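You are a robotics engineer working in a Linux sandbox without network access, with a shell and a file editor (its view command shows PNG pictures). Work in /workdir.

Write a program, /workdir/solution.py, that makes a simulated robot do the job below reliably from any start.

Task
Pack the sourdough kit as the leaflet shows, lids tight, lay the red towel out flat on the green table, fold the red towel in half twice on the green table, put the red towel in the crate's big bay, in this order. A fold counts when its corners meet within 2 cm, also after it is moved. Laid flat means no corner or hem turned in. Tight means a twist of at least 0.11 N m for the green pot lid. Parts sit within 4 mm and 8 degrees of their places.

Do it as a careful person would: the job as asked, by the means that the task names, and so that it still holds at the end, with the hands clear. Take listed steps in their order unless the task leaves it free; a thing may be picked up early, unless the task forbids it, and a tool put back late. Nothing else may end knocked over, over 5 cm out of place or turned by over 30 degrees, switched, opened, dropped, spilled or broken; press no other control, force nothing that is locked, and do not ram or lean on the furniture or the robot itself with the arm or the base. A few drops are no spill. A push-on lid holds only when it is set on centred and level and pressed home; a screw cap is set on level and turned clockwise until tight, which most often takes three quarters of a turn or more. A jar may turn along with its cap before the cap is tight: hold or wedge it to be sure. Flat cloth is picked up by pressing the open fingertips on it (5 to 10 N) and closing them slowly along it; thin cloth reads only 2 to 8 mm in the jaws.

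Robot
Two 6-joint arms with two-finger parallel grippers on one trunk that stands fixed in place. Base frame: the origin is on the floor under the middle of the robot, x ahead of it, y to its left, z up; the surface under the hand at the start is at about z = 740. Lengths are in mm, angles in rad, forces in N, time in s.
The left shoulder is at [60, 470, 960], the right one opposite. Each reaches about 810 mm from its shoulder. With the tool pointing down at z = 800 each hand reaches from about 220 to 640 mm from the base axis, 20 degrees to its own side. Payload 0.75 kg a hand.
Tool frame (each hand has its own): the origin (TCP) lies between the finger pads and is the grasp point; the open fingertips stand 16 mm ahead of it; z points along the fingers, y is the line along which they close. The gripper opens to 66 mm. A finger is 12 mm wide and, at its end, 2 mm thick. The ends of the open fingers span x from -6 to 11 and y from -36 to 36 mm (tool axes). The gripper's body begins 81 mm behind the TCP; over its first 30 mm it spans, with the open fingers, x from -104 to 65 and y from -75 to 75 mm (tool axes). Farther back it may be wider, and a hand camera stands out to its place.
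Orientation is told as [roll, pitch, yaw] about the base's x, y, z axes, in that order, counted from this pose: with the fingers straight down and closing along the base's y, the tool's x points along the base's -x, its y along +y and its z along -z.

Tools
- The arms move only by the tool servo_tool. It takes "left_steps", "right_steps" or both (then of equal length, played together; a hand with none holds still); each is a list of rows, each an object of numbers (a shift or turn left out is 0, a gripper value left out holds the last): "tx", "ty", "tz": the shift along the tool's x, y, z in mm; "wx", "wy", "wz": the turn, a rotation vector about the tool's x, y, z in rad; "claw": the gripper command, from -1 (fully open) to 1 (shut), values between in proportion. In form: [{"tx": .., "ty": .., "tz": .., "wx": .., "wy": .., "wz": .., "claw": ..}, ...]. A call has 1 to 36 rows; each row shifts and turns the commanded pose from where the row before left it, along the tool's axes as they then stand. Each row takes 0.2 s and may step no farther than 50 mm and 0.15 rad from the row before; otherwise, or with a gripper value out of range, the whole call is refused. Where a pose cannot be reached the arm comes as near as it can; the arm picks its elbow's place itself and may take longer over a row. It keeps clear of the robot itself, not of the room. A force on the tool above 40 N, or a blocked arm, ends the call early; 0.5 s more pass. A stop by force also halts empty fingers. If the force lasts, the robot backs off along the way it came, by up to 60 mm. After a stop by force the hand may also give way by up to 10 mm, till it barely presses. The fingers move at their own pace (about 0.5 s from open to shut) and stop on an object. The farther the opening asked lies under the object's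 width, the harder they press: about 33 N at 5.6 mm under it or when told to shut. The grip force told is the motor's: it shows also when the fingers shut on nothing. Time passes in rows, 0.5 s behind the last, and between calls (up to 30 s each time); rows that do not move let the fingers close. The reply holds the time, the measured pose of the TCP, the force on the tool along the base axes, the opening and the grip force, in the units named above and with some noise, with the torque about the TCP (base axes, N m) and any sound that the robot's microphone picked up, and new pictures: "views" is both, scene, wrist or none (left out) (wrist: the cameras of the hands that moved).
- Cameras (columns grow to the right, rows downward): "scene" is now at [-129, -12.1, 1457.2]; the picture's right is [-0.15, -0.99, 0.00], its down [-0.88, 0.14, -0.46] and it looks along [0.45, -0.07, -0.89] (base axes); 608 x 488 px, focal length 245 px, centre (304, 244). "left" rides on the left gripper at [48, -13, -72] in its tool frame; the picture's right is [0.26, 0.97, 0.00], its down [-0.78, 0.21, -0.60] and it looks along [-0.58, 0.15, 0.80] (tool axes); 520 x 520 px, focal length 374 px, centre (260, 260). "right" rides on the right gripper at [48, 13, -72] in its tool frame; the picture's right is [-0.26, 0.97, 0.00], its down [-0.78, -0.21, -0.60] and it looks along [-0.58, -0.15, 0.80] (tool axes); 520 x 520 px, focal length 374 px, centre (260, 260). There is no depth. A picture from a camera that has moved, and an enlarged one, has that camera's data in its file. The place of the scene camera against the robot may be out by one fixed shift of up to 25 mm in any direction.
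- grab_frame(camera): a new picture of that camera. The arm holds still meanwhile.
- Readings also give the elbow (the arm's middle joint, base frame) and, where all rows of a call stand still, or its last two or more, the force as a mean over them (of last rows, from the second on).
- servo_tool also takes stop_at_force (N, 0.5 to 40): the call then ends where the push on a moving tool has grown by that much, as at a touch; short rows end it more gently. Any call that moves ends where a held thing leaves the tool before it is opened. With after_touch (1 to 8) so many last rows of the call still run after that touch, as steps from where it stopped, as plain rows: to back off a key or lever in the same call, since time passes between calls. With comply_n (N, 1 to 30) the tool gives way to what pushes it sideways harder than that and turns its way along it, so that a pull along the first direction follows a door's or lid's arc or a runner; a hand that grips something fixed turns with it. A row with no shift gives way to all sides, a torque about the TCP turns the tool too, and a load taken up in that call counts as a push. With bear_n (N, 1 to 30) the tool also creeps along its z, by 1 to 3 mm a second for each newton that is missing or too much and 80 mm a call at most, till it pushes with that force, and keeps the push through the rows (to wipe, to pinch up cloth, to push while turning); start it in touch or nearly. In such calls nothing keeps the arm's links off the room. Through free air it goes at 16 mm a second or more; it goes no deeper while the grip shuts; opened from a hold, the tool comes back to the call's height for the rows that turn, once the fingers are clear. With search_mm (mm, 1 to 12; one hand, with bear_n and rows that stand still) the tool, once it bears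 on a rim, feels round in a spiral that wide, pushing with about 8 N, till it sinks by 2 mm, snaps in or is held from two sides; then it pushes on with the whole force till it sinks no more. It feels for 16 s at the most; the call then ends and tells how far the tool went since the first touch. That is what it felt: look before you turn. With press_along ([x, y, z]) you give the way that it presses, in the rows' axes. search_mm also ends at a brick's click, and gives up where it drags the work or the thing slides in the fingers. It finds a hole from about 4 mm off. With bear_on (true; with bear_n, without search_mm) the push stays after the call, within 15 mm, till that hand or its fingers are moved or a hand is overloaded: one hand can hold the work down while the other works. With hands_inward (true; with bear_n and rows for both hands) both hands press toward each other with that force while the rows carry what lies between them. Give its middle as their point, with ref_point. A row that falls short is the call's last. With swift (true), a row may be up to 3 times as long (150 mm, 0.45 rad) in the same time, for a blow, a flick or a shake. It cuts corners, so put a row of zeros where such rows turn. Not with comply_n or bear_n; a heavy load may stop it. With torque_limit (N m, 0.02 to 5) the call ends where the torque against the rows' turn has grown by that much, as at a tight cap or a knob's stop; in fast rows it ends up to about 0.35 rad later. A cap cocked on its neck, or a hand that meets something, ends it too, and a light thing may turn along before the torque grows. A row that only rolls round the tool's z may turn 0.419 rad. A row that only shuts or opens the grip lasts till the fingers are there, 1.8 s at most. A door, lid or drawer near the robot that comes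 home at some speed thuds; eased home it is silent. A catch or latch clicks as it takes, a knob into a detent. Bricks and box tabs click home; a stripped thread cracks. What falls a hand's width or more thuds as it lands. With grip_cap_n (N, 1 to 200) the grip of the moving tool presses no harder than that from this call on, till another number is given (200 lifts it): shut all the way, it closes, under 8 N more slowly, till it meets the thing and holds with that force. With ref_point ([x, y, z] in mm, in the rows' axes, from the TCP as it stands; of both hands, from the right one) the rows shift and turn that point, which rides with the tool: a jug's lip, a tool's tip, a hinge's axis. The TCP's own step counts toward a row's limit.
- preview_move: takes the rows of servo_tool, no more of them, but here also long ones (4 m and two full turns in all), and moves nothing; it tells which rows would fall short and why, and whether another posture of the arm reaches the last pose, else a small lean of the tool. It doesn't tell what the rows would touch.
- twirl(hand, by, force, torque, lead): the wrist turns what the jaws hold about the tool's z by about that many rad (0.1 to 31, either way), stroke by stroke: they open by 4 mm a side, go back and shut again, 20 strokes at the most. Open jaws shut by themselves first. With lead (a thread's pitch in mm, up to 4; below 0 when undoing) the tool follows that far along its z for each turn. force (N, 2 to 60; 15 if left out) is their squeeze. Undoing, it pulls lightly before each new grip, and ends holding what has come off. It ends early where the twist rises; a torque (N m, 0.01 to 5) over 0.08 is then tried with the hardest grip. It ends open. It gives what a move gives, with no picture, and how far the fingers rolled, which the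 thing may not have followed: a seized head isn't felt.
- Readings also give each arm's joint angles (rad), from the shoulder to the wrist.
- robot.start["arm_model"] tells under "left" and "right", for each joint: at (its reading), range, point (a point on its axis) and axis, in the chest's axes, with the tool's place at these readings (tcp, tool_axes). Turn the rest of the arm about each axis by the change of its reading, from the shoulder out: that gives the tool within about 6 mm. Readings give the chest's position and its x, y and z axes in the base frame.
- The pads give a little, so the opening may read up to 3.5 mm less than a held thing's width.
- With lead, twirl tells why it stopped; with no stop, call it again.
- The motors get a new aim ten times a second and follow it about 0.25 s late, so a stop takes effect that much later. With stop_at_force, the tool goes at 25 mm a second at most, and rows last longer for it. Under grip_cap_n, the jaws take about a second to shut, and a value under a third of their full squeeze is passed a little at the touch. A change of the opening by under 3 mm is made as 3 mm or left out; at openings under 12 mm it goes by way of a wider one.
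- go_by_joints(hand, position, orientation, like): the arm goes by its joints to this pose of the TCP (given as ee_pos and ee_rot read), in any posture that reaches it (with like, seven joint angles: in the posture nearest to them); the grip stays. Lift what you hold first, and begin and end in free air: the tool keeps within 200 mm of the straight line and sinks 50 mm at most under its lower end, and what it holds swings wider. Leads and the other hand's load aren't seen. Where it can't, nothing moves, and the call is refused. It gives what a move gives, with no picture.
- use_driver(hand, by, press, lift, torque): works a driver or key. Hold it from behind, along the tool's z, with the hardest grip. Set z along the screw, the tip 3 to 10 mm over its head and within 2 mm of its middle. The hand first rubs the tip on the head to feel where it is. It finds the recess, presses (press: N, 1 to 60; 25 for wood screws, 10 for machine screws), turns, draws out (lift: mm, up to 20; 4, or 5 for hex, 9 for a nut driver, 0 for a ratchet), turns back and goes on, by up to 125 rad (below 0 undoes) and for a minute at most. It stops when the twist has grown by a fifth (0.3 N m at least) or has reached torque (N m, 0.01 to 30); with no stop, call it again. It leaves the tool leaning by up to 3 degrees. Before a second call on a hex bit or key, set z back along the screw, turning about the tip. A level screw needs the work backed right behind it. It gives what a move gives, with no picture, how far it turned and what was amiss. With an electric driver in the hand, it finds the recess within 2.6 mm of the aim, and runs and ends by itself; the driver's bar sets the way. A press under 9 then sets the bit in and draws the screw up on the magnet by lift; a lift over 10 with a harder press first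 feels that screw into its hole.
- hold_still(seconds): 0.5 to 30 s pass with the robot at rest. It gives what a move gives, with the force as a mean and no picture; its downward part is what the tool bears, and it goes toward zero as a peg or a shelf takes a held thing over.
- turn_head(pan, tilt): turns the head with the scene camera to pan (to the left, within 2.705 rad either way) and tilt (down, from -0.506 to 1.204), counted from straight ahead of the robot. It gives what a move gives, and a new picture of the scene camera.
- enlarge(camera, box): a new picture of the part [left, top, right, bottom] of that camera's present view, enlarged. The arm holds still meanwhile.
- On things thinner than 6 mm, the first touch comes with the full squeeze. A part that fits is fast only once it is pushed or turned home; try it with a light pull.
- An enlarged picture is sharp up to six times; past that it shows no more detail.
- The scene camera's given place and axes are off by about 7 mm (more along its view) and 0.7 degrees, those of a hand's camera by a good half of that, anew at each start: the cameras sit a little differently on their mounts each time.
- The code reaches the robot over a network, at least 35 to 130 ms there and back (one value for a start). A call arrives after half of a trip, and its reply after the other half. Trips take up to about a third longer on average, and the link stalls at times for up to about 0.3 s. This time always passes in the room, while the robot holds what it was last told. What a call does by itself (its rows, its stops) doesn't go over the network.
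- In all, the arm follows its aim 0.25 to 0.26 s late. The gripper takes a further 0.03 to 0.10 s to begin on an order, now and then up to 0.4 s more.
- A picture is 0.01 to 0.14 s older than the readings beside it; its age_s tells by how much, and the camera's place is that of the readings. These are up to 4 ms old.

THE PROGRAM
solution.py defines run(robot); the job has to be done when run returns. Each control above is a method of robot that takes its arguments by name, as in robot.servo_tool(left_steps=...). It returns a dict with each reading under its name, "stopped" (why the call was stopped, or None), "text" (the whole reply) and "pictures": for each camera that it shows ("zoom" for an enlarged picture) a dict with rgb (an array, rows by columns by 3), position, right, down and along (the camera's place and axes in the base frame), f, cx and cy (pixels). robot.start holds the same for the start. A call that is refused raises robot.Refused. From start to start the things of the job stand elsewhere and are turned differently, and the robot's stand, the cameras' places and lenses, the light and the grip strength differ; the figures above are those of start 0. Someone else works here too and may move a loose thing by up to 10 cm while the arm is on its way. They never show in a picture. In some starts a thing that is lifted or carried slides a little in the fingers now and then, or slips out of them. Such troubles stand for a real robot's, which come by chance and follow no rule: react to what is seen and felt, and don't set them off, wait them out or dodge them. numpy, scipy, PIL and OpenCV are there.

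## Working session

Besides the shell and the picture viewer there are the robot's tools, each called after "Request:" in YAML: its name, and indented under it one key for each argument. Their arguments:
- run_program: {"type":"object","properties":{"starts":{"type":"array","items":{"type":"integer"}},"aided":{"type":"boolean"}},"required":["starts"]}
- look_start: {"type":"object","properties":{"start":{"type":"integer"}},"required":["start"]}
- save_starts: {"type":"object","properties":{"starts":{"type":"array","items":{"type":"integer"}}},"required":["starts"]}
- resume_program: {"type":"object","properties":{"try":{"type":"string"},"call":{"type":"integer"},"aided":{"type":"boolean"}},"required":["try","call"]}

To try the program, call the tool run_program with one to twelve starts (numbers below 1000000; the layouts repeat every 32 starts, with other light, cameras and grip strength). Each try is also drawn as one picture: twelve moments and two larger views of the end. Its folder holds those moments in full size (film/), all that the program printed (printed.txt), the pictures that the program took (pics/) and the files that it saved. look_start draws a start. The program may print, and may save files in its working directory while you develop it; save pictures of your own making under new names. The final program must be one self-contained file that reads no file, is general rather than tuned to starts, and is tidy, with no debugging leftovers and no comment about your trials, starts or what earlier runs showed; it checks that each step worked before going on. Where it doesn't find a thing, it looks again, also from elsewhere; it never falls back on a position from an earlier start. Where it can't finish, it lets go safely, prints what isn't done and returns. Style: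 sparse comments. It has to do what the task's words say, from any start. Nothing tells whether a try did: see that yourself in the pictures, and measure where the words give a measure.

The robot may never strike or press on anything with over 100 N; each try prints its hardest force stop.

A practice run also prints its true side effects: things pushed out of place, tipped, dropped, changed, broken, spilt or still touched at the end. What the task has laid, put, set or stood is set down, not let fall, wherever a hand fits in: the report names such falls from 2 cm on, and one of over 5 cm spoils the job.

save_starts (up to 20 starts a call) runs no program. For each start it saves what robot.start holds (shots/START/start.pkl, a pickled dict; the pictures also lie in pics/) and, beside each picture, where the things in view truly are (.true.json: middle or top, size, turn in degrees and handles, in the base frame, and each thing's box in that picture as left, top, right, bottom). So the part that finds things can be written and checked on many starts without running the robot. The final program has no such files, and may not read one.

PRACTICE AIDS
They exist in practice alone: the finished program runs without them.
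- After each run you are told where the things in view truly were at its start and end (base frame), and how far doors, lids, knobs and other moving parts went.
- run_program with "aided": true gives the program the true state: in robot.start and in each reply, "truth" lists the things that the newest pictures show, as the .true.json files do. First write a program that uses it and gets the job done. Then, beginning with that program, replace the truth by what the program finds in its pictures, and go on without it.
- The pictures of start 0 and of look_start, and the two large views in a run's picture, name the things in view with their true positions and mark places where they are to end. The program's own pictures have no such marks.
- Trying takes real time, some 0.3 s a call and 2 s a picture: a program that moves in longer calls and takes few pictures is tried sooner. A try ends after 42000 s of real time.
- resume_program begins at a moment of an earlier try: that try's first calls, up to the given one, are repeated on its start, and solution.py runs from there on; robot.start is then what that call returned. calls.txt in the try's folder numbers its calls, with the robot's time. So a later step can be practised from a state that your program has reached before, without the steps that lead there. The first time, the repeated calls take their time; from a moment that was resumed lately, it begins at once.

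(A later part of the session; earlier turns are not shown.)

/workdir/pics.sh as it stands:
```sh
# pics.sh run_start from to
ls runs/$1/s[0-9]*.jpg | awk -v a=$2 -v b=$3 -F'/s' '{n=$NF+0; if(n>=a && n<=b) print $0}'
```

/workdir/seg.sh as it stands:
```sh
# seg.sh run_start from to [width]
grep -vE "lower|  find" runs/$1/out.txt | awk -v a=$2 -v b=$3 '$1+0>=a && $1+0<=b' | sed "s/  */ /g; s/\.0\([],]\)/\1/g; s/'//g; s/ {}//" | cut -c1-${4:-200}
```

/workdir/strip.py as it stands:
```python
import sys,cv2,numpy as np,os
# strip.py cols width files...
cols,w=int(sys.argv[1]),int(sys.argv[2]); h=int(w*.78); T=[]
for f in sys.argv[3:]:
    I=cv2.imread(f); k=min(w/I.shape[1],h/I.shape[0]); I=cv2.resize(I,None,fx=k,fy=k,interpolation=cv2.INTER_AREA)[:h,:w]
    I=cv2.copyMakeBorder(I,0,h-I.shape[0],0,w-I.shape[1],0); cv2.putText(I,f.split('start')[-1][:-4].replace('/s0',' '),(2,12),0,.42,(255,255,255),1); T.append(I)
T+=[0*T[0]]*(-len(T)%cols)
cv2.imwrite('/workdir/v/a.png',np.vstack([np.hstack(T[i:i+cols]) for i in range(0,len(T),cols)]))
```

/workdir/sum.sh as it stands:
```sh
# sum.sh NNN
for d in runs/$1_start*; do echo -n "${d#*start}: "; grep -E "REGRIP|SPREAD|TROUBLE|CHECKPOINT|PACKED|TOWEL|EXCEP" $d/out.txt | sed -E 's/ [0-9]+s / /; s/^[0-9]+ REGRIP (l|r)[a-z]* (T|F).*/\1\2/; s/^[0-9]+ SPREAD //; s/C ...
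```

Request:
run_program:
  starts: [67,70,71,73,84,86,88,89,90,91,92,94]
  aided: true

```text
start 67: the program ran to its end; ended at 2487 s after 1560 calls; force stops 0; side effects: sk towel is still touched; picture: runs/038_start67/film.png
truly, at the start (base frame, mm): sourdough kit crate middle [553.0, -454.0, 758.0], turned -15.0 degrees; starter pot middle [492.0, 58.0, 771.0], turned -172.0 degrees; flour pot middle [417.0, 151.0, 768.0], turned -70.0 degrees; seed pot middle [634.0, 301.0, 765.0], turned -140.0 degrees; salt pot middle [343.0, 327.0, 762.0], turned -47.0 degrees; round flour brush middle [576.0, 410.0, 768.0], turned -9.0 degrees; small bowl scraper middle [324.0, 230.0, 776.0], turned -57.0 degrees; green pot lid middle [390.0, 41.0, 747.0], turned -91.0 degrees; yellow pot lid middle [670.0, -131.0, 747.0], turned 71.0 degrees; purple pot lid middle [652.0, 188.0, 747.0], turned -23.0 degrees; blue pot lid middle [312.0, 136.0, 747.0], turned 120.0 degrees; red towel middle [430.0, -118.0, 759.0], its own corners [[481.0, -69.0, 741.0], [550.0, -166.0, 741.0], [351.0, -127.0, 741.0], [335.0, -5.0, 751.0]], 27% lying open; green table top [600.0, -120.0, 740.0], turned -90.0 degrees; crate's big bay top [569.0, -394.0, 745.0], turned -15.0 degrees
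truly, at the end (base frame, mm): sourdough kit crate middle [545.0, -494.0, 758.0], turned -7.0 degrees; starter pot middle [448.0, -645.0, 776.0], turned 44.0 degrees; flour pot middle [526.0, -653.0, 773.0], turned -121.0 degrees; seed pot middle [603.0, -663.0, 770.0], turned 138.0 degrees; salt pot middle [612.0, -597.0, 767.0], turned -139.0 degrees; round flour brush middle [453.0, -578.0, 773.0], turned 147.0 degrees; small bowl scraper middle [534.0, -586.0, 775.0], turned -7.0 degrees; green pot lid middle [448.0, -645.0, 804.0], turned -70.0 degrees; yellow pot lid middle [526.0, -653.0, 798.0], turned 75.0 degrees; purple pot lid middle [603.0, -663.0, 792.0], turned -137.0 degrees; blue pot lid middle [612.0, -597.0, 786.0], turned 16.0 degrees; red towel middle [446.0, 134.0, 745.0], its own corners [[436.0, 327.0, 742.0], [456.0, 308.0, 748.0], [597.0, 11.0, 741.0], [594.0, 26.0, 741.0]], 44% lying open; green table top [600.0, -120.0, 740.0], turned -90.0 degrees; crate's big bay top [552.0, -432.0, 745.0], turned -7.0 degrees; sourdough kit leaflet middle [829.0, 215.0, 873.0], turned -91.0 degrees; scraper rest middle [303.0, 447.0, 749.0], turned 0.0 degrees

start 70: the program ran to its end; ended at 2195 s after 1477 calls; force stops 0; side effects: sk towel is still touched; picture: runs/038_start70/film.png
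truly, at the start (base frame, mm): sourdough kit crate middle [605.0, -438.0, 758.0], turned -94.0 degrees; starter pot middle [589.0, 24.0, 771.0], turned 26.0 degrees; flour pot middle [647.0, 241.0, 768.0], turned 140.0 degrees; seed pot middle [354.0, 149.0, 765.0], turned -134.0 degrees; salt pot middle [629.0, -165.0, 762.0], turned 86.0 degrees; round flour brush middle [582.0, 107.0, 768.0], turned -3.0 degrees; small bowl scraper middle [394.0, 300.0, 776.0], turned -69.0 degrees; green pot lid middle [635.0, 358.0, 747.0], turned 20.0 degrees; yellow pot lid middle [507.0, 366.0, 747.0], turned 88.0 degrees; purple pot lid middle [353.0, 400.0, 747.0], turned 120.0 degrees; blue pot lid middle [487.0, 67.0, 747.0], turned 38.0 degrees; red towel middle [413.0, -109.0, 756.0], its own corners [[455.0, -69.0, 741.0], [544.0, -143.0, 752.0], [350.0, -121.0, 741.0], [319.0, -6.0, 741.0]], 28% lying open; green table top [600.0, -120.0, 740.0], turned -90.0 degrees; crate's big bay top [667.0, -442.0, 745.0], turned -94.0 degrees; scraper rest middle [394.0, 300.0, 749.0], turned -69.0 degrees
truly, at the end (base frame, mm): sourdough kit crate middle [466.0, -445.0, 758.0], turned -9.0 degrees; starter pot middle [363.0, -592.0, 776.0], turned 55.0 degrees; flour pot middle [439.0, -603.0, 773.0], turned 146.0 degrees; seed pot middle [516.0, -617.0, 770.0], turned -126.0 degrees; salt pot middle [528.0, -552.0, 767.0], turned 164.0 degrees; round flour brush middle [369.0, -526.0, 773.0], turned 46.0 degrees; small bowl scraper middle [451.0, -538.0, 775.0], turned -9.0 degrees; green pot lid middle [363.0, -592.0, 804.0], turned 110.0 degrees; yellow pot lid middle [439.0, -603.0, 798.0], turned 106.0 degrees; purple pot lid middle [516.0, -617.0, 792.0],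 turned 96.0 degrees; blue pot lid middle [528.0, -552.0, 786.0], turned 86.0 degrees; red towel middle [444.0, 28.0, 742.0], its own corners [[271.0, -170.0, 741.0], [594.0, -150.0, 741.0], [619.0, 224.0, 741.0], [268.0, 222.0, 744.0]], 98% lying open; green table top [600.0, -120.0, 740.0], turned -90.0 degrees; crate's big bay top [476.0, -384.0, 745.0], turned -9.0 degrees; sourdough kit leaflet middle [815.0, 209.0, 873.0], turned -89.0 degrees; scraper rest middle [305.0, 447.0, 749.0], turned 0.0 degrees

start 71: the program ran to its end; ended at 2174 s after 1432 calls; force stops 0; side effects: none; picture: runs/038_start71/film.png
truly, at the start (base frame, mm): sourdough kit crate middle [543.0, -442.0, 758.0], turned 74.0 degrees; starter pot middle [582.0, 95.0, 771.0], turned -18.0 degrees; flour pot middle [350.0, 84.0, 768.0], turned -68.0 degrees; seed pot middle [590.0, 296.0, 765.0], turned 46.0 degrees; salt pot middle [501.0, 41.0, 762.0], turned -109.0 degrees; round flour brush middle [386.0, 282.0, 768.0], turned -98.0 degrees; small bowl scraper middle [456.0, 287.0, 776.0], turned -89.0 degrees; green pot lid middle [338.0, 368.0, 747.0], turned 7.0 degrees; yellow pot lid middle [611.0, -72.0, 747.0], turned -1.0 degrees; purple pot lid middle [294.0, 275.0, 747.0], turned 21.0 degrees; blue pot lid middle [436.0, 71.0, 747.0], turned -172.0 degrees; red towel middle [341.0, -98.0, 757.0], its own corners [[397.0, -60.0, 741.0], [464.0, -151.0, 750.0], [270.0, -111.0, 741.0], [280.0, 28.0, 742.0]], 30% lying open; green table top [550.0, -70.0, 740.0], turned -90.0 degrees; crate's big bay top [483.0, -425.0, 745.0], turned 74.0 degrees; scraper rest middle [456.0, 287.0, 749.0], turned -89.0 degrees
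truly, at the end (base frame, mm): sourdough kit crate middle [438.0, -457.0, 758.0], turned 28.0 degrees; starter pot middle [444.0, -635.0, 776.0], turned 167.0 degrees; flour pot middle [514.0, -600.0, 773.0], turned 139.0 degrees; seed pot middle [582.0, -564.0, 770.0], turned -123.0 degrees; salt pot middle [551.0, -505.0, 767.0], turned -140.0 degrees; round flour brush middle [410.0, -579.0, 773.0], turned -173.0 degrees; small bowl scraper middle [481.0, -539.0, 775.0], turned -152.0 degrees; green pot lid middle [444.0, -635.0, 804.0], turned -148.0 degrees; yellow pot lid middle [514.0, -600.0, 798.0], turned -122.0 degrees; purple pot lid middle [582.0, -564.0, 792.0], turned -112.0 degrees; blue pot lid middle [551.0, -505.0, 786.0], turned 8.0 degrees; red towel middle [444.0, 127.0, 743.0], its own corners [[606.0, -23.0, 743.0], [586.0, -10.0, 741.0], [427.0, 341.0, 741.0], [451.0, 333.0, 741.0]], 51% lying open; green table top [550.0, -70.0, 740.0], turned -90.0 degrees; crate's big bay top [409.0, -402.0, 745.0], turned 28.0 degrees; scraper rest middle [292.0, 495.0, 749.0], turned 0.0 degrees

start 73: the program ran to its end; ended at 2289 s after 1540 calls; force stops 0; side effects: sk towel is still touched; picture: runs/038_start73/film.png
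truly, at the start (base frame, mm): sourdough kit crate middle [528.0, -401.0, 758.0], turned 94.0 degrees; starter pot middle [554.0, 55.0, 771.0], turned 168.0 degrees; flour pot middle [326.0, 391.0, 768.0], turned -178.0 degrees; seed pot middle [339.0, 188.0, 765.0], turned -93.0 degrees; salt pot middle [389.0, 66.0, 762.0], turned -116.0 degrees; round flour brush middle [642.0, 268.0, 768.0], turned 125.0 degrees; small bowl scraper middle [410.0, 321.0, 776.0], turned -72.0 degrees; green pot lid middle [281.0, 308.0, 747.0], turned -74.0 degrees; yellow pot lid middle [651.0, -135.0, 747.0], turned 50.0 degrees; purple pot lid middle [544.0, 215.0, 747.0], turned -141.0 degrees; blue pot lid middle [427.0, -11.0, 747.0], turned 90.0 degrees; red towel middle [430.0, -118.0, 759.0], its own corners [[481.0, -69.0, 741.0], [550.0, -166.0, 741.0], [351.0, -127.0, 741.0], [335.0, -5.0, 751.0]], 27% lying open; green table top [600.0, -120.0, 740.0], turned -90.0 degrees; crate's big bay top [466.0, -406.0, 745.0], turned 94.0 degrees; scraper rest middle [410.0, 321.0, 749.0], turned -72.0 degrees
truly, at the end (base frame, mm): sourdough kit crate middle [460.0, -453.0, 758.0], turned 24.0 degrees; seed pot middle [599.0, -568.0, 770.0], turned 167.0 degrees; salt pot middle [571.0, -508.0, 767.0], turned -167.0 degrees; small bowl scraper middle [498.0, -539.0, 775.0], turned -155.0 degrees; green pot lid middle [454.0, -632.0, 804.0], turned -139.0 degrees; yellow pot lid middle [527.0, -600.0, 798.0], turned 17.0 degrees; blue pot lid middle [571.0, -508.0, 786.0], turned -7.0 degrees; red towel middle [485.0, 53.0, 750.0], its own corners [[331.0, 29.0, 758.0], [400.0, 18.0, 741.0], [589.0, 110.0, 741.0], [514.0, 89.0, 742.0]], 27% lying open; green table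 top [600.0, -120.0, 740.0], turned -90.0 degrees; crate's big bay top [434.0, -397.0, 745.0], turned 24.0 degrees; sourdough kit leaflet middle [811.0, 219.0, 873.0], turned -86.0 degrees; scraper rest middle [306.0, 450.0, 749.0], turned 1.0 degrees

start 84: the program ran to its end; ended at 2391 s after 1498 calls; force stops 0; side effects: none; picture: runs/038_start84/film.png
truly, at the start (base frame, mm): sourdough kit crate middle [578.0, -406.0, 758.0], turned 146.0 degrees; starter pot middle [315.0, 317.0, 771.0], turned 136.0 degrees; flour pot middle [517.0, 103.0, 768.0], turned -97.0 degrees; seed pot middle [413.0, 65.0, 765.0], turned -48.0 degrees; salt pot middle [497.0, 358.0, 762.0], turned -58.0 degrees; round flour brush middle [470.0, 446.0, 768.0], turned -178.0 degrees; small bowl scraper middle [429.0, 330.0, 776.0], turned -83.0 degrees; green pot lid middle [646.0, 212.0, 747.0], turned 117.0 degrees; yellow pot lid middle [606.0, -120.0, 747.0], turned 149.0 degrees; purple pot lid middle [546.0, 268.0, 747.0], turned -104.0 degrees; blue pot lid middle [411.0, 138.0, 747.0], turned -32.0 degrees; red towel middle [430.0, -68.0, 759.0], its own corners [[481.0, -19.0, 741.0], [550.0, -116.0, 741.0], [351.0, -77.0, 741.0], [335.0, 45.0, 751.0]], 27% lying open; green table top [600.0, -70.0, 740.0], turned -90.0 degrees; crate's big bay top [543.0, -458.0, 745.0], turned 146.0 degrees; scraper rest middle [429.0, 330.0, 749.0], turned -83.0 degrees
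truly, at the end (base frame, mm): sourdough kit crate middle [462.0, -432.0, 758.0], turned 23.0 degrees; starter pot middle [454.0, -611.0, 776.0], turned -126.0 degrees; seed pot middle [599.0, -550.0, 770.0], turned 111.0 degrees; salt pot middle [573.0, -489.0, 767.0], turned 100.0 degrees; round flour brush middle [425.0, -551.0, 773.0], turned -34.0 degrees; small bowl scraper middle [500.0, -518.0, 775.0], turned 23.0 degrees; green pot lid middle [454.0, -611.0, 804.0], turned 65.0 degrees; purple pot lid middle [599.0, -550.0, 792.0], turned 176.0 degrees; blue pot lid middle [573.0, -489.0, 786.0], turned -159.0 degrees; red towel middle [442.0, 30.0, 742.0], its own corners [[272.0, 232.0, 742.0], [618.0, 222.0, 743.0], [613.0, -167.0, 748.0], [279.0, -147.0, 741.0]], 99% lying open; green table top [600.0, -70.0, 740.0], turned -90.0 degrees; crate's big bay top [438.0, -375.0, 745.0], turned 23.0 degrees; sourdough kit leaflet middle [814.0, 240.0, 873.0], turned -90.0 degrees; scraper rest middle [305.0, 500.0, 749.0], turned 0.0 degrees

start 86: the program ran to its end; ended at 2178 s after 1447 calls; force stops 0; side effects: sk towel is still touched; picture: runs/038_start86/film.png
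truly, at the start (base frame, mm): sourdough kit crate middle [526.0, -515.0, 758.0], turned 180.0 degrees; starter pot middle [608.0, 69.0, 771.0], turned 156.0 degrees; flour pot middle [675.0, -157.0, 768.0], turned 171.0 degrees; seed pot middle [490.0, 357.0, 765.0], turned 122.0 degrees; salt pot middle [613.0, 162.0, 762.0], turned 88.0 degrees; round flour brush middle [378.0, 231.0, 768.0], turned 169.0 degrees; small bowl scraper middle [353.0, 123.0, 776.0], turned -84.0 degrees; green pot lid middle [390.0, 303.0, 747.0], turned -5.0 degrees; yellow pot lid middle [524.0, -105.0, 747.0], turned -3.0 degrees; purple pot lid middle [555.0, 274.0, 747.0], turned 161.0 degrees; blue pot lid middle [258.0, 308.0, 747.0], turned -137.0 degrees; red towel middle [388.0, -181.0, 757.0], its own corners [[448.0, -111.0, 741.0], [517.0, -213.0, 745.0], [344.0, -190.0, 741.0], [311.0, -79.0, 742.0]], 28% lying open; green table top [550.0, -170.0, 740.0], turned -90.0 degrees; crate's big bay top [525.0, -577.0, 745.0], turned 180.0 degrees; scraper rest middle [353.0, 123.0, 749.0], turned -84.0 degrees
truly, at the end (base frame, mm): sourdough kit crate middle [464.0, -450.0, 758.0], turned 26.0 degrees; starter pot middle [464.0, -627.0, 776.0], turned -66.0 degrees; flour pot middle [535.0, -595.0, 773.0], turned -15.0 degrees; seed pot middle [606.0, -561.0, 770.0], turned -93.0 degrees; salt pot middle [575.0, -502.0, 767.0], turned -110.0 degrees; round flour brush middle [433.0, -570.0, 773.0], turned -30.0 degrees; small bowl scraper middle [505.0, -533.0, 775.0], turned -154.0 degrees; green pot lid middle [464.0, -627.0, 804.0], turned -33.0 degrees; yellow pot lid middle [535.0, -595.0, 798.0], turned -143.0 degrees; purple pot lid middle [606.0, -561.0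, 792.0], turned 6.0 degrees; blue pot lid middle [575.0, -502.0, 786.0], turned 178.0 degrees; red towel middle [448.0, -16.0, 1090.0], its own corners [[492.0, -52.0, 877.0], [467.0, -86.0, 1129.0], [453.0, -53.0, 1012.0], [440.0, 185.0, 1173.0]], 17% lying open; green table top [550.0, -170.0, 740.0], turned -90.0 degrees; crate's big bay top [437.0, -394.0, 745.0], turned 26.0 degrees

start 88: the program ran to its end; ended at 2289 s after 1530 calls; force stops 0; side effects: none; picture: runs/038_start88/film.png
truly, at the start (base frame, mm): sourdough kit crate middle [583.0, -329.0, 758.0], turned -77.0 degrees; starter pot middle [635.0, 429.0, 771.0], turned 6.0 degrees; flour pot middle [443.0, 267.0, 768.0], turned -20.0 degrees; seed pot middle [557.0, 608.0, 765.0], turned -48.0 degrees; salt pot middle [660.0, 233.0, 762.0], turned 145.0 degrees; round flour brush middle [335.0, 227.0, 768.0], turned -151.0 degrees; small bowl scraper middle [409.0, 360.0, 776.0], turned -108.0 degrees; green pot lid middle [370.0, 484.0, 747.0], turned 160.0 degrees; yellow pot lid middle [547.0, 421.0, 747.0], turned 76.0 degrees; purple pot lid middle [665.0, 522.0, 747.0], turned -2.0 degrees; blue pot lid middle [513.0, 318.0, 747.0], turned -115.0 degrees; red towel middle [457.0, 50.0, 759.0], its own corners [[503.0, 93.0, 741.0], [580.0, 6.0, 756.0], [388.0, 29.0, 741.0], [386.0, 153.0, 742.0]], 26% lying open; green table top [600.0, 80.0, 740.0], turned -90.0 degrees; crate's big bay top [643.0, -315.0, 745.0], turned -77.0 degrees; scraper rest middle [409.0, 360.0, 749.0], turned -108.0 degrees
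truly, at the end (base frame, mm): sourdough kit crate middle [486.0, -367.0, 758.0], turned -1.0 degrees; starter pot middle [404.0, -527.0, 776.0], turned -72.0 degrees; flour pot middle [482.0, -527.0, 773.0], turned 9.0 degrees; seed pot middle [560.0, -528.0, 770.0], turned -110.0 degrees; salt pot middle [563.0, -463.0, 767.0], turned -172.0 degrees; round flour brush middle [402.0, -460.0, 773.0], turned -62.0 degrees; small bowl scraper middle [483.0, -460.0, 775.0], turned 179.0 degrees; green pot lid middle [404.0, -527.0, 804.0], turned 173.0 degrees; yellow pot lid middle [482.0, -527.0, 798.0], turned 103.0 degrees; purple pot lid middle [560.0, -528.0, 792.0], turned -49.0 degrees; blue pot lid middle [563.0, -463.0, 786.0], turned -73.0 degrees; red towel middle [476.0, 68.0, 743.0], its own corners [[317.0, -132.0, 742.0], [588.0, -70.0, 753.0], [583.0, 265.0, 744.0], [325.0, 238.0, 741.0]], 84% lying open; green table top [600.0, 80.0, 740.0], turned -90.0 degrees; crate's big bay top [488.0, -305.0, 745.0], turned -1.0 degrees; scraper rest middle [306.0, 501.0, 749.0], turned -179.0 degrees

start 89: the program ran to its end; ended at 2297 s after 1579 calls; force stops 0; side effects: none; picture: runs/038_start89/film.png
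truly, at the start (base frame, mm): sourdough kit crate middle [510.0, -326.0, 758.0], turned 10.0 degrees; starter pot middle [543.0, 408.0, 771.0], turned -92.0 degrees; flour pot middle [418.0, 555.0, 768.0], turned 7.0 degrees; seed pot middle [624.0, -38.0, 765.0], turned -146.0 degrees; salt pot middle [527.0, 245.0, 762.0], turned 169.0 degrees; round flour brush middle [556.0, 111.0, 768.0], turned 45.0 degrees; small bowl scraper middle [444.0, 366.0, 776.0], turned -104.0 degrees; green pot lid middle [362.0, 474.0, 747.0], turned -27.0 degrees; yellow pot lid middle [515.0, 491.0, 747.0], turned 162.0 degrees; purple pot lid middle [382.0, 247.0, 747.0], turned -64.0 degrees; blue pot lid middle [270.0, 189.0, 747.0], turned -93.0 degrees; red towel middle [422.0, 44.0, 758.0], its own corners [[470.0, 84.0, 741.0], [540.0, -6.0, 747.0], [340.0, 28.0, 741.0], [365.0, 164.0, 742.0]], 26% lying open; green table top [600.0, 30.0, 740.0], turned -90.0 degrees; crate's big bay top [499.0, -264.0, 745.0], turned 10.0 degrees; scraper rest middle [444.0, 366.0, 749.0], turned -104.0 degrees
truly, at the end (base frame, mm): sourdough kit crate middle [563.0, -407.0, 758.0], turned 6.0 degrees; starter pot middle [502.0, -577.0, 776.0], turned 106.0 degrees; seed pot middle [658.0, -560.0, 770.0], turned -94.0 degrees; salt pot middle [652.0, -493.0, 767.0], turned 115.0 degrees; round flour brush middle [492.0, -510.0, 773.0], turned -9.0 degrees; small bowl scraper middle [574.0, -499.0, 775.0], turned 6.0 degrees; purple pot lid middle [658.0, -560.0, 792.0], turned -89.0 degrees; blue pot lid middle [652.0, -493.0, 786.0], turned -88.0 degrees; red towel middle [411.0, 23.0, 743.0], its own corners [[246.0, -174.0, 740.0], [566.0, -155.0, 748.0], [579.0, 217.0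, 742.0], [267.0, 210.0, 741.0]], 89% lying open; green table top [600.0, 30.0, 740.0], turned -90.0 degrees; crate's big bay top [557.0, -346.0, 745.0], turned 6.0 degrees; scraper rest middle [306.0, 504.0, 749.0], turned 0.0 degrees

start 90: the program ran to its end; ended at 2271 s after 1534 calls; force stops 1, the hardest at 40 N; side effects: sk towel is still touched; picture: runs/038_start90/film.png
truly, at the start (base frame, mm): sourdough kit crate middle [566.0, -245.0, 758.0], turned -86.0 degrees; starter pot middle [607.0, 327.0, 771.0], turned -58.0 degrees; flour pot middle [365.0, 524.0, 768.0], turned -79.0 degrees; seed pot middle [584.0, 414.0, 765.0], turned 137.0 degrees; salt pot middle [597.0, 526.0, 762.0], turned 94.0 degrees; round flour brush middle [503.0, 427.0, 768.0], turned -22.0 degrees; small bowl scraper middle [405.0, 389.0, 776.0], turned -120.0 degrees; green pot lid middle [282.0, 252.0, 747.0], turned 25.0 degrees; yellow pot lid middle [307.0, 389.0, 747.0], turned -119.0 degrees; purple pot lid middle [287.0, 573.0, 747.0], turned 26.0 degrees; blue pot lid middle [477.0, 281.0, 747.0], turned -48.0 degrees; red towel middle [380.0, 32.0, 759.0], its own corners [[431.0, 81.0, 741.0], [500.0, -16.0, 741.0], [301.0, 23.0, 741.0], [285.0, 145.0, 751.0]], 27% lying open; green table top [550.0, 30.0, 740.0], turned -90.0 degrees; crate's big bay top [628.0, -241.0, 745.0], turned -86.0 degrees; scraper rest middle [405.0, 389.0, 749.0], turned -120.0 degrees
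truly, at the end (base frame, mm): sourdough kit crate middle [482.0, -421.0, 758.0], turned 1.0 degrees; salt pot middle [562.0, -513.0, 767.0], turned 122.0 degrees; round flour brush middle [402.0, -518.0, 773.0], turned 99.0 degrees; small bowl scraper middle [485.0, -514.0, 775.0], turned -179.0 degrees; blue pot lid middle [562.0, -513.0, 786.0], turned -166.0 degrees; red towel middle [541.0, 61.0, 771.0], its own corners [[569.0, -191.0, 743.0], [494.0, 23.0, 825.0], [586.0, 233.0, 814.0], [397.0, 72.0, 741.0]], 36% lying open; green table top [550.0, 30.0, 740.0], turned -90.0 degrees; crate's big bay top [481.0, -359.0, 745.0], turned 1.0 degrees; sourdough kit leaflet middle [786.0, 374.0, 873.0], turned -91.0 degrees; scraper rest middle [302.0, 498.0, 749.0], turned -179.0 degrees
solution.py:2707: RuntimeWarning: invalid value encountered in cast
  log('  look', 'area %.3f flaw %.1f' % (o.area, o.flaw()), o.sides, np.int32(o.corners[:, :2]).tolist(), [(np.int32(t.point[:2]).tolist(), int(t.angle / DEG)) for t in o.tips]); cloth()

start 91: the program ran to its end; ended at 2077 s after 1409 calls; force stops 0; side effects: sk towel is still touched; picture: runs/038_start91/film.png
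truly, at the start (base frame, mm): sourdough kit crate middle [484.0, -457.0, 758.0], turned 26.0 degrees; starter pot middle [629.0, 137.0, 771.0], turned 170.0 degrees; flour pot middle [374.0, 135.0, 768.0], turned 34.0 degrees; seed pot middle [577.0, 1.0, 765.0], turned 15.0 degrees; salt pot middle [574.0, -116.0, 762.0], turned 121.0 degrees; round flour brush middle [679.0, 219.0, 768.0], turned 138.0 degrees; small bowl scraper middle [453.0, 281.0, 776.0], turned -114.0 degrees; green pot lid middle [320.0, 243.0, 747.0], turned 131.0 degrees; yellow pot lid middle [500.0, 136.0, 747.0], turned 81.0 degrees; purple pot lid middle [358.0, 328.0, 747.0], turned 29.0 degrees; blue pot lid middle [567.0, 375.0, 747.0], turned -166.0 degrees; red towel middle [413.0, -84.0, 761.0], its own corners [[458.0, -48.0, 741.0], [538.0, -131.0, 756.0], [343.0, -77.0, 741.0], [399.0, 29.0, 766.0]], 25% lying open; crate's big bay top [457.0, -401.0, 745.0], turned 26.0 degrees
truly, at the end (base frame, mm): sourdough kit crate middle [484.0, -457.0, 758.0], turned 26.0 degrees; seed pot middle [624.0, -568.0, 770.0], turned -139.0 degrees; salt pot middle [597.0, -509.0, 767.0], turned 101.0 degrees; round flour brush middle [451.0, -578.0, 773.0], turned -15.0 degrees; small bowl scraper middle [524.0, -542.0, 775.0], turned 26.0 degrees; blue pot lid middle [597.0, -509.0, 786.0], turned 85.0 degrees; red towel middle [475.0, 81.0, 847.0], its own corners [[589.0, 91.0, 953.0], [497.0, 117.0, 753.0], [361.0, 30.0, 939.0], [430.0, 14.0, 878.0]], 19% lying open; green table top [600.0, -120.0, 740.0], turned -90.0 degrees; crate's big bay top [457.0, -401.0, 745.0], turned 26.0 degrees; sourdough kit leaflet middle [829.0, 250.0, 873.0], turned -90.0 degrees

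start 92: the program ran to its end; ended at 2307 s after 1516 calls; force stops 1, the hardest at 40 N; side effects: sk towel is still touched; picture: runs/038_start92/film.png
truly, at the start (base frame, mm): sourdough kit crate middle [545.0, -294.0, 758.0], turned -95.0 degrees; starter pot middle [670.0, 81.0, 771.0], turned -143.0 degrees; flour pot middle [566.0, 340.0, 768.0], turned 47.0 degrees; seed pot middle [526.0, 220.0, 765.0], turned 131.0 degrees; salt pot middle [636.0, 183.0, 762.0], turned 158.0 degrees; round flour brush middle [340.0, 262.0, 768.0], turned -107.0 degrees; small bowl scraper middle [411.0, 329.0, 776.0], turned -84.0 degrees; green pot lid middle [435.0, 503.0, 747.0], turned -124.0 degrees; yellow pot lid middle [376.0, 181.0, 747.0], turned -118.0 degrees; purple pot lid middle [556.0, 453.0, 747.0], turned -68.0 degrees; blue pot lid middle [311.0, 349.0, 747.0], turned 21.0 degrees; red towel middle [430.0, -18.0, 759.0], its own corners [[481.0, 31.0, 741.0], [550.0, -66.0, 741.0], [351.0, -27.0, 741.0], [335.0, 95.0, 751.0]], 27% lying open; green table top [600.0, -20.0, 740.0], turned -90.0 degrees; crate's big bay top [606.0, -299.0, 745.0], turned -95.0 degrees; scraper rest middle [411.0, 329.0, 749.0], turned -84.0 degrees
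truly, at the end (base frame, mm): sourdough kit crate middle [478.0, -458.0, 758.0], turned -6.0 degrees; starter pot middle [385.0, -611.0, 776.0], turned -126.0 degrees; flour pot middle [462.0, -617.0, 773.0], turned 58.0 degrees; round flour brush middle [387.0, -544.0, 773.0], turned -38.0 degrees; small bowl scraper middle [470.0, -551.0, 775.0], turned -6.0 degrees; green pot lid middle [385.0, -611.0, 804.0], turned 148.0 degrees; yellow pot lid middle [462.0, -617.0, 798.0], turned -66.0 degrees; red towel middle [520.0, 165.0, 888.0], its own corners [[637.0, 8.0, 819.0], [615.0, 3.0, 816.0], [447.0, 347.0, 812.0], [462.0, 337.0, 821.0]], 11% lying open; green table top [600.0, -20.0, 740.0], turned -90.0 degrees; crate's big bay top [485.0, -396.0, 745.0], turned -6.0 degrees; scraper rest middle [304.0, 495.0, 749.0], turned 1.0 degrees; sourdough kit leaflet middle [821.0, 335.0, 873.0], turned -91.0 degrees

start 94: the program ran to its end; ended at 2025 s after 1400 calls; force stops 0; side effects: sk towel is still touched; picture: runs/038_start94/film.png
truly, at the start (base frame, mm): sourdough kit crate middle [599.0, -340.0, 758.0], turned -115.0 degrees; starter pot middle [606.0, 418.0, 771.0], turned 173.0 degrees; flour pot middle [599.0, 312.0, 768.0], turned -98.0 degrees; seed pot middle [510.0, 123.0, 765.0], turned -3.0 degrees; salt pot middle [651.0, 131.0, 762.0], turned -110.0 degrees; round flour brush middle [427.0, 462.0, 768.0], turned -27.0 degrees; small bowl scraper middle [368.0, 295.0, 776.0], turned -87.0 degrees; green pot lid middle [664.0, 523.0, 747.0], turned 104.0 degrees; yellow pot lid middle [297.0, 221.0, 747.0], turned 59.0 degrees; purple pot lid middle [434.0, 338.0, 747.0], turned -10.0 degrees;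 blue pot lid middle [306.0, 413.0, 747.0], turned -56.0 degrees; red towel middle [430.0, -18.0, 759.0], its own corners [[481.0, 31.0, 741.0], [550.0, -66.0, 741.0], [351.0, -27.0, 741.0], [335.0, 95.0, 751.0]], 27% lying open; green table top [600.0, -20.0, 740.0], turned -90.0 degrees; crate's big bay top [655.0, -366.0, 745.0], turned -115.0 degrees; scraper rest middle [368.0, 295.0, 749.0], turned -87.0 degrees
truly, at the end (base frame, mm): sourdough kit crate middle [456.0, -451.0, 758.0], turned -6.0 degrees; starter pot middle [363.0, -604.0, 776.0], turned 70.0 degrees; flour pot middle [439.0, -611.0, 773.0], turned -44.0 degrees; round flour brush middle [366.0, -538.0, 773.0], turned -3.0 degrees; small bowl scraper middle [447.0, -545.0, 775.0], turned 174.0 degrees; green pot lid middle [363.0, -604.0, 804.0], turned -150.0 degrees; yellow pot lid middle [439.0, -611.0, 798.0], turned 113.0 degrees; red towel middle [433.0, 32.0, 744.0], its own corners [[582.0, 232.0, 743.0], [284.0, 224.0, 750.0], [285.0, -167.0, 742.0], [583.0, -158.0, 751.0]], 86% lying open; green table top [600.0, -20.0, 740.0], turned -90.0 degrees; crate's big bay top [462.0, -389.0, 745.0], turned -6.0 degrees; scraper rest middle [305.0, 501.0, 749.0], turned 0.0 degrees; sourdough kit leaflet middle [829.0, 350.0, 873.0], turned -90.0 degrees
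```

```bash
cd /workdir; bash sum.sh 038 400; cd dev; export OMP_NUM_THREADS=1; python3 t90.py 038 | cut -c1-130; python3 t95.py 038 | cut -c1-150
```

```text
67: 120 !brush slipped 692 !blue lid does not snap on 742 PACKED 10 795 aside lF rT N 906 flat 942 !!first fold 951 aside rF N X F N X F lF rT N N X F 1483 flat 1519 fold1 

70: 629 PACKED 10 721 aside rF lF lT N 837 flat 871 fold1 904 !!second fold 913 aside rF lF lT rF rT lF lF rF rF lF N F lF lT N 1275 flat 1309 !!first fold 1318 aside rF lT N N X 

71: 636 PACKED 10 709 aside rF rT N lT rT N 915 flat 949 !!first fold 958 aside rF lT rF rT lF N 1119 flat 1153 !!first fold 1162 aside rF lT N N X F 1389 flat 1423 !!first fold 

73: 309 !purple pot slipped 691 PACKED 10 783 aside lF rT N 890 flat 924 fold1 950 !!second fold 959 aside rF rT lF lF rT lF lF rT N 1182 flat 1217 !!first fold 1226 aside rF lT N N X F 1453 flat 1487 !!first fold 1496 aside rF 

84: 523 !purple lid is no longer w 640 PACKED 10 772 aside lF rF rF lF lT rF rT lF N N X F X F lF rT N N 1339 flat 1373 !!first fold 1382 aside rF lT N 

86: 676 PACKED 10 787 aside lF rF 837 !towel cannot be reached rF lT N X N 1032 flat 1066 fold1 1101 !!second fold 1130 aside rT lF lF lT rF rF lT rF rF lF lF rF rF lF lF lT rF rF 

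88: 151 !green pot is no longer wh 653 PACKED 10 750 aside rF lF lF rF rF lT rF rF lT N N 1012 flat 1046 !!first fold 1055 aside rF lF lF lT rF rT lF N X F X F 1416 flat 1451 !!first fold 1460 aside rF lT 

89: 678 PACKED 10 735 aside rF lT N 849 flat 883 fold1 915 fold2 948 TOWEL True 998 aside rF lT N 1118 flat 1152 !!first fold 1161 aside rF lT N 1272 flat 1307 !!first fold 1316 aside rF lT N 1427 flat 1461 !!first fold 1470 aside rF lT N 

90: 692 PACKED 10 804 aside rF lT N X 1005 flat 1039 !!first fold 1048 aside rF lT N F N F N N lF lT rF rT lF lT rF 1488 !towel cannot be reached rF rT 

91: 645 PACKED 10 676 aside rF lT rF rF lF lF lT N N X F 983 flat 1017 !!first fold 1026 aside rT lF lF rF rF lF lF lT N F rF lT rF rF lF lF rF rF 

92: 280 !purple pot slipped 681 PACKED 10 775 aside lT N 858 flat 892 fold1 918 fold2 933 !fingers miss the folded t 951 !fingers miss the folded t 969 !fingers miss the folded t 987 !fingers miss the folded t 1005 !fingers miss the folded  1008 !!towel does not lie fold 1017 aside rF rT N 1124 flat 1158 !!first fold 1167 aside rF lT N 1274 flat 1308 !!first fold 1317 aside rF lF lT rF rF lT N 1502 fl

94: 647 PACKED 10 755 aside lT rF rF rT lF lT rF rT lF lF rF lF rF rF lT rF rF lF lF lT N 1167 flat 1201 !!first fold 1210 aside rF rT lF lF rT N 1391 flat 

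38/67  916  -4,  0 mv  26,-26 h  -9,-11 l -15,-16 e -13,-17 |  -4, -5 mv  15,-18 h  -3, -8 l  16,-15 e  16,-16  rej
38/67 1493  -8, -6 mv  42,-24 h -11,-13 l  -4,-16 e  -3,-14 | -10,-10 mv  24,-23 h -11,-10 l   0, -8 e   2, -8  
38/70  846  -3,  6 mv  28,-25 h  -4,  0 l   6,  3 e   6,  3 |  -2, -1 mv  15,-17 h  -1, -2 l   7, -3 e   7, -2  
38/70 1284 -11,-22 mv  41,-43 h  -6,-24 l  -8,-22 e  -7,-21 |  -3,-15 mv  25,-26 h  14,-23 l  19,-21 e  22,-20  rej
38/71  924  -7,  0 mv  23,-23 h -13,-19 l  -3,-18 e  -2,-17 |  -6, -4 mv  31,-24 h   8,-28 l  19,-20 e  20,-19  rej
38/71 1128  -6, -4 mv  29,-25 h -12,-12 l -11,-13 e -10,-12 |  -5, -4 mv  52,-23 h   1,-13 l   3,-10 e   4, -9  rej
38/71 1398 -11,-16 mv  38,-17 h  -5,-25 l  13,-20 e  12,-20 |  -6,-17 mv  27,-22 h  10,-22 l  18,-19 e  18,-17  rej
38/73  899  -3, -2 mv  16,-17 h  -6, -6 l   4, -2 e   3, -2 |  -8,-10 mv  20,-25 h  -2, -9 l  10,-10 e  11,-10  
38/73 1191  -4, 10 mv  28,-26 h -17,  6 l  -9,  5 e  -9,  4 |  -6,  9 mv  44,-21 h  10,  5 l  44,  3 e  33,  1  rej
38/73 1462 -15,  9 mv  29,-26 h  -8, 28 l  10, 26 e  10, 24 |  -7,  8 mv  28,-28 h -13, 23 l  -5, 24 e  -5, 22  rej
38/84 1348  -9, 12 mv  29,-24 h  -3, 21 l  16, 23 e  16, 21 |  -8, 15 mv  26,-27 h -20, 24 l  -8, 24 e  -8, 24  rej
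38/86 1041 -18, -8 mv  25,-20 h -17,-17 l -12,-15 e -11,-14 | -24, -7 mv  53,-21 h  -9,-20 l  -3,-13 e  -2,-13  
38/88 1021  -5, -3 mv  22,-22 h -17,-15 l  -4,-18 e  -4,-18 | -21,-12 mv  41,-24 h   5,-24 l  31,-23 e  28,-24  rej
38/88 1425  -7, -4 mv  25,-22 h -15,-15 l   3,-29 e   4,-27 | -23,-11 mv  36,-28 h  -9,-21 l  -7,-19 e  -5,-14  rej
38/89  858  -2, -1 mv  36,-26 h -20, -1 l  -2, -4 e   1, -3 |  -1, -2 mv  27,-27 h   2, -1 l   6,  0 e   6,  0  
38/89 1127  -2, -5 mv  25,-39 h  -7, -5 l  -5, -5 e  -5, -5 |  -4, -5 mv  24,-27 h -18,-14 l -17,-10 e -16, -9  rej
38/89 1281  -2,  5 mv  22,-23 h -13,  0 l  14,  8 e  15, 10 |  -4,  3 mv  27,-25 h -10,  6 l  -7, 10 e  -7, 10  rej
38/89 1436  -7,  2 mv  28,-24 h -13,-12 l   3,-12 e   3,-12 |  -2, -3 mv  25,-21 h   6,-13 l  27,-11 e  27,-10  rej
38/90 1014  -7, -7 mv  23,-25 h -21,-21 l -16,-18 e -16,-18 |  -6, -9 mv  33,-21 h   9,-26 l  15,-21 e  16,-21  rej
38/91  992  -9,-11 mv  42,-19 h   5,-28 l  64,-77 e  68,-75 |  -9,-13 mv  29,-23 h  10,-17 l  20,-19 e  20,-17  rej
38/92  867  -5, -2 mv  75,-26 h -12, 12 l   0,  5 e   0,  5 |  -4,  4 mv  22,-26 h -15,  9 l  -6,  8 e  -6,  6  
38/92 1133  -3,  2 mv  34,-25 h  -2, -8 l   7,-12 e   9,-13 |  -7,  0 mv  30,-24 h  17,-14 l  39,-12 e  36,-11  rej
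38/92 1283  -7,  3 mv  52,-23 h -18, -5 l  -4, -1 e  -5,  0 |  -6,  2 mv  36,-28 h   4, -4 l  23,  0 e  12, -2  rej
38/94 1176 -14,  9 mv  23,-24 h -27,  8 l -23,  7 e -23,  6 |  -4, -3 mv  23,-22 h  -4, -5 l   3, -4 e   2, -5  rej
38/70 894 pre [196, 199, 197, 194] hung [-19, 0, 0, -5] end x [-39, -6, 0, -3] y [0, -27, -27, -21] gap 47 - rej | 2.8/3.9 4.5/3.9
38/73 940 pre [212, 201, 185, 183] hung [0, -23, -32, 0] end x [-59, -17, -25, 0] y [-154, -38, 0, -187] gap 189 - rej | 6.3/3.4
38/86 1091 pre [184, 197, 182, 197] hung [-26, 0, -40, -21] end x [-34, 0, -35, -17] y [0, -22, -7, -18] gap 40 - rej | 2.9/4.7 3.2/4.7
38/89 905 pre [194, 195, 191, 195] hung [-1, -2, 0, -7] end x [-16, -6, 0, -1] y [0, -14, -15, -9] gap 22 10  | 3.8/2.9 3.8/3.4
38/92 908 pre [205, 198, 187, 182] hung [-1, 0, 0, -11] end x [-12, -1, 0, -11] y [-4, -11, -10, 0] gap 16 -  | 3.4/5.8
```

```bash
cd /workdir; cat dev/t90.py; ls runs/038_start71 | grep -E "^[sv]09[1-4]" | tr '\n' ' '; bash seg.sh 038_start71 915 949 190
```

```text
# fold 1: corners in the pinch frame before/after gather, hung, laid, final
from lib import *
import re
for d in sorted(sum([glob.glob('../runs/%s_start*'%a) for a in sys.argv[1:]],[])):
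    if not os.path.exists(d+'/out.txt'): continue
    O=open(d+'/out.txt').read().splitlines(); ends=[int(l.split()[0]) for l in O if ' fold1 [' in l]
    if not ends: continue
    C=[None]; L=[None]; g=([0*Z]+[np.array(re.search(r'\[(.*)\]',l)[1].split(),float) for l in O if ' gauge ' in l])[-1]
    for name,k,r,t in stream(d+'/log.pkl'):
        T=[x for x in r.get('truth') or [] if x['name']=='red towel']; C.append(np.array(T[0]['own_corners'])+g if T else None); L.append(r)
    for e in ends:
        P={}
        for l in O:
            m=re.match(r'(\d+) \d+s pinch (\w+) \[(.*?)\] lean (\d+) \[(.*?)\] ([\d.]+)',l)
            if m and int(m[1])<e: P[m[2]]=(int(m[1]),np.array(m[3].split(),float),np.array(m[5].split(),float))
        n=P['left'][0]; h=max(int(l.split()[0]) for l in O if 'CLOTH hung' in l and int(l.split()[0])<e)
        if any(C[i] is None for i in(n-2,n,h,e)): continue
        a,b=P['left'][1],P['right'][1]; u=unit(a-b); w=np.cross(u,Z); A=C[n-2]; s=(A-a)@w; t=(A-(a+b)/2)@u
        out=[]; H=heading(25*DEG); V=np.cross(Z,H)
        for side in(-1,1):
            i,j=[next(k for k in range(4) if t[k]*side>0 and s[k]*f>0) for f in(-1,1)]
            out.append('%3d,%3d mv %3d,%3d h %3d,%3d l %3d,%3d e %3d,%3d'%(s[i]+s[j],t[j]-t[i],(C[n]-A)[i]@w,(C[n]-A)[j]@w,C[h][i,2]-C[h][j,2],(C[h][j]-C[h][i])@V,(C[h+2][j]-C[h+2][i])@H,(C[h+2][j]-C[h+2][i])@V,(C[e][j]-C[e][i])@H,(C[e][j]-C[e][i])@V))
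        print(d[9:].replace('_start','/'),'%4d'%n,' | '.join(out),'STOP'*any(L[i].get('stopped') is not None for i in range(n-3,n)),'rej'*any(l.startswith('%d '%e) and 'uneven' in l for l in O))
s0915_look.jpg s0917_look.jpg s0927_lifted.jpg s0931_hung.jpg s0933_laid.jpg s0941_look.jpg s0949_look.jpg v0915.pkl v0917.pkl v0941.pkl v0949.pkl 915 1260s look area 1.009 flaw 9.9 [397.4 353.9 393.3 358. ] [[251, -185], [604, -195], [623, 197], [265, 211]] [([616, 191], 99), ([265, 207], 92), ([252, -186], 87), ([604, -196], 87)]
915 1260s CLOTH [[600, -199, 743], [249, -187, 745], [263, 207, 741], [614, 191, 741]] 0.99 751.0
915 1260s NEATEN -1 [False False False False] True True 389 True
915 1260s CHECKPOINT flat
917 1260s look area 1.006 flaw 9.6 [396.9 353.4 392.8 357.5] [[250, -185], [603, -195], [622, 196], [264, 210]] [([615, 191], 99), ([265, 208], 92), ([252, -186], 86), ([602, -196], 87)]
917 1260s CLOTH [[600, -199, 743], [249, -187, 745], [263, 207, 741], [614, 191, 741]] 0.99 751.0
922 1268s moved True [(left, array([-0.8, -1.4, 0.6]), 56.2, 0, [0.5, -1.2, 2.1]), (right, array([-2.4, -1.9, -2.6]), 56.6, 0, [-1, -1.7, 2.1])]
924 1278s pinch left [443.4 186.2 742. ] lean 0 [ 0.4 0.5 -0.2] 2.7 56 9
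924 1278s pinch right [ 431.3 -172.8 742. ] lean 0 [-0.6 -0.2 -0.3] 6.6 56 9
925 1280s raised [(left, 2.7), (right, 2.7)]
926 1282s moved True [(left, array([ 1. , -1.1, 1.4]), 2.7, 0, [-0.7, 0.8, -3]), (right, array([-0.4, 1.2, 0.4]), 2.7, 0, [-0.1, 0.6, -2.5])]
927 1282s CLOTH lifted [[440, -194, 807], [417, -184, 800], [451, 209, 809], [477, 191, 813]] 0.09 973.0
928 1288s moved True [(left, array([1.6, 2. , 0.8]), 2.3, 0, [-4, 4.3, -2.4]), (right, array([ 0.2, -0.4, 0.4]), 2.7, 0, [-4.4, -4.3, -3.2])]
929 1295s moved True [(left, array([ 1.6, -1.5, 0.5]), 2.7, 0, [-6.7, 0.7, -1.9]), (right, array([-3. , 3.3, -0.9]), 2.7, 46, [-6.1, -4, 0.2])]
930 1296s moved True [(left, array([ 2.1, -1.8, 0.8]), 2.7, 0, [1.2, -1.3, 2]), (right, array([-2.6, 4.8, 1.5]), 2.7, 50, [1.1, 0.5, 1.8])]
931 1296s CLOTH hung [[650, 1, 766], [606, 2, 753], [464, 370, 760], [493, 352, 752]] 0.14 921.0
932 1300s moved True [(left, array([ 2.5, -1.9, 3.7]), 2.7, 0, [3.5, -2.2, -2]), (right, array([ 4.5, -0.1, 5.6]), 2.7, 0, [10.4, 8.3, -0.8])]
933 1300s CLOTH laid [[604, -24, 742], [599, -6, 741], [421, 347, 741], [447, 337, 744]] 0.5 770.0
941 1311s look area 0.511 flaw 23.2 [397. 170.3 411. 184.8] [[458, -80], [615, -15], [450, 360], [285, 277]] [([454, 335], 139), ([422, 347], 137), ([289, 275], 98), ([443, -81], 96), ([603,
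941 1311s CLOTH [[604, -22, 741], [599, -5, 741], [421, 347, 741], [448, 337, 743]] 0.51 762.0
945 1320s smoothed [(left, array([ 0.8, 30.7, 0.8]), 62.4)]
949 1325s look area 0.510 flaw 22.7 [395.5 168.8 407.7 186.7] [[457, -80], [614, -16], [454, 358], [286, 276]] [([453, 336], 139), ([423, 345], 136), ([291, 274], 100), ([444, -81], 97), ([6
949 1325s CLOTH [[604, -22, 741], [599, -5, 741], [424, 345, 741], [451, 336, 742]] 0.51 762.0
949 1325s fold1 [33 35 35 36 37 36 37 36 36 34 36 35 36 33] [False False True False] True
949 1325s TOWEL TROUBLE the first fold is uneven
```

```bash
cd /workdir; python3 strip.py 4 440 runs/038_start71/s09{17_look,27_lifted,31_hung,41_look}.jpg $(bash pics.sh 038_start90 1007 1031 | grep -v laid) $(bash pics.sh 038_start67 908 934 | grep -v laid | tail -4)
```

```text
(no output)
```

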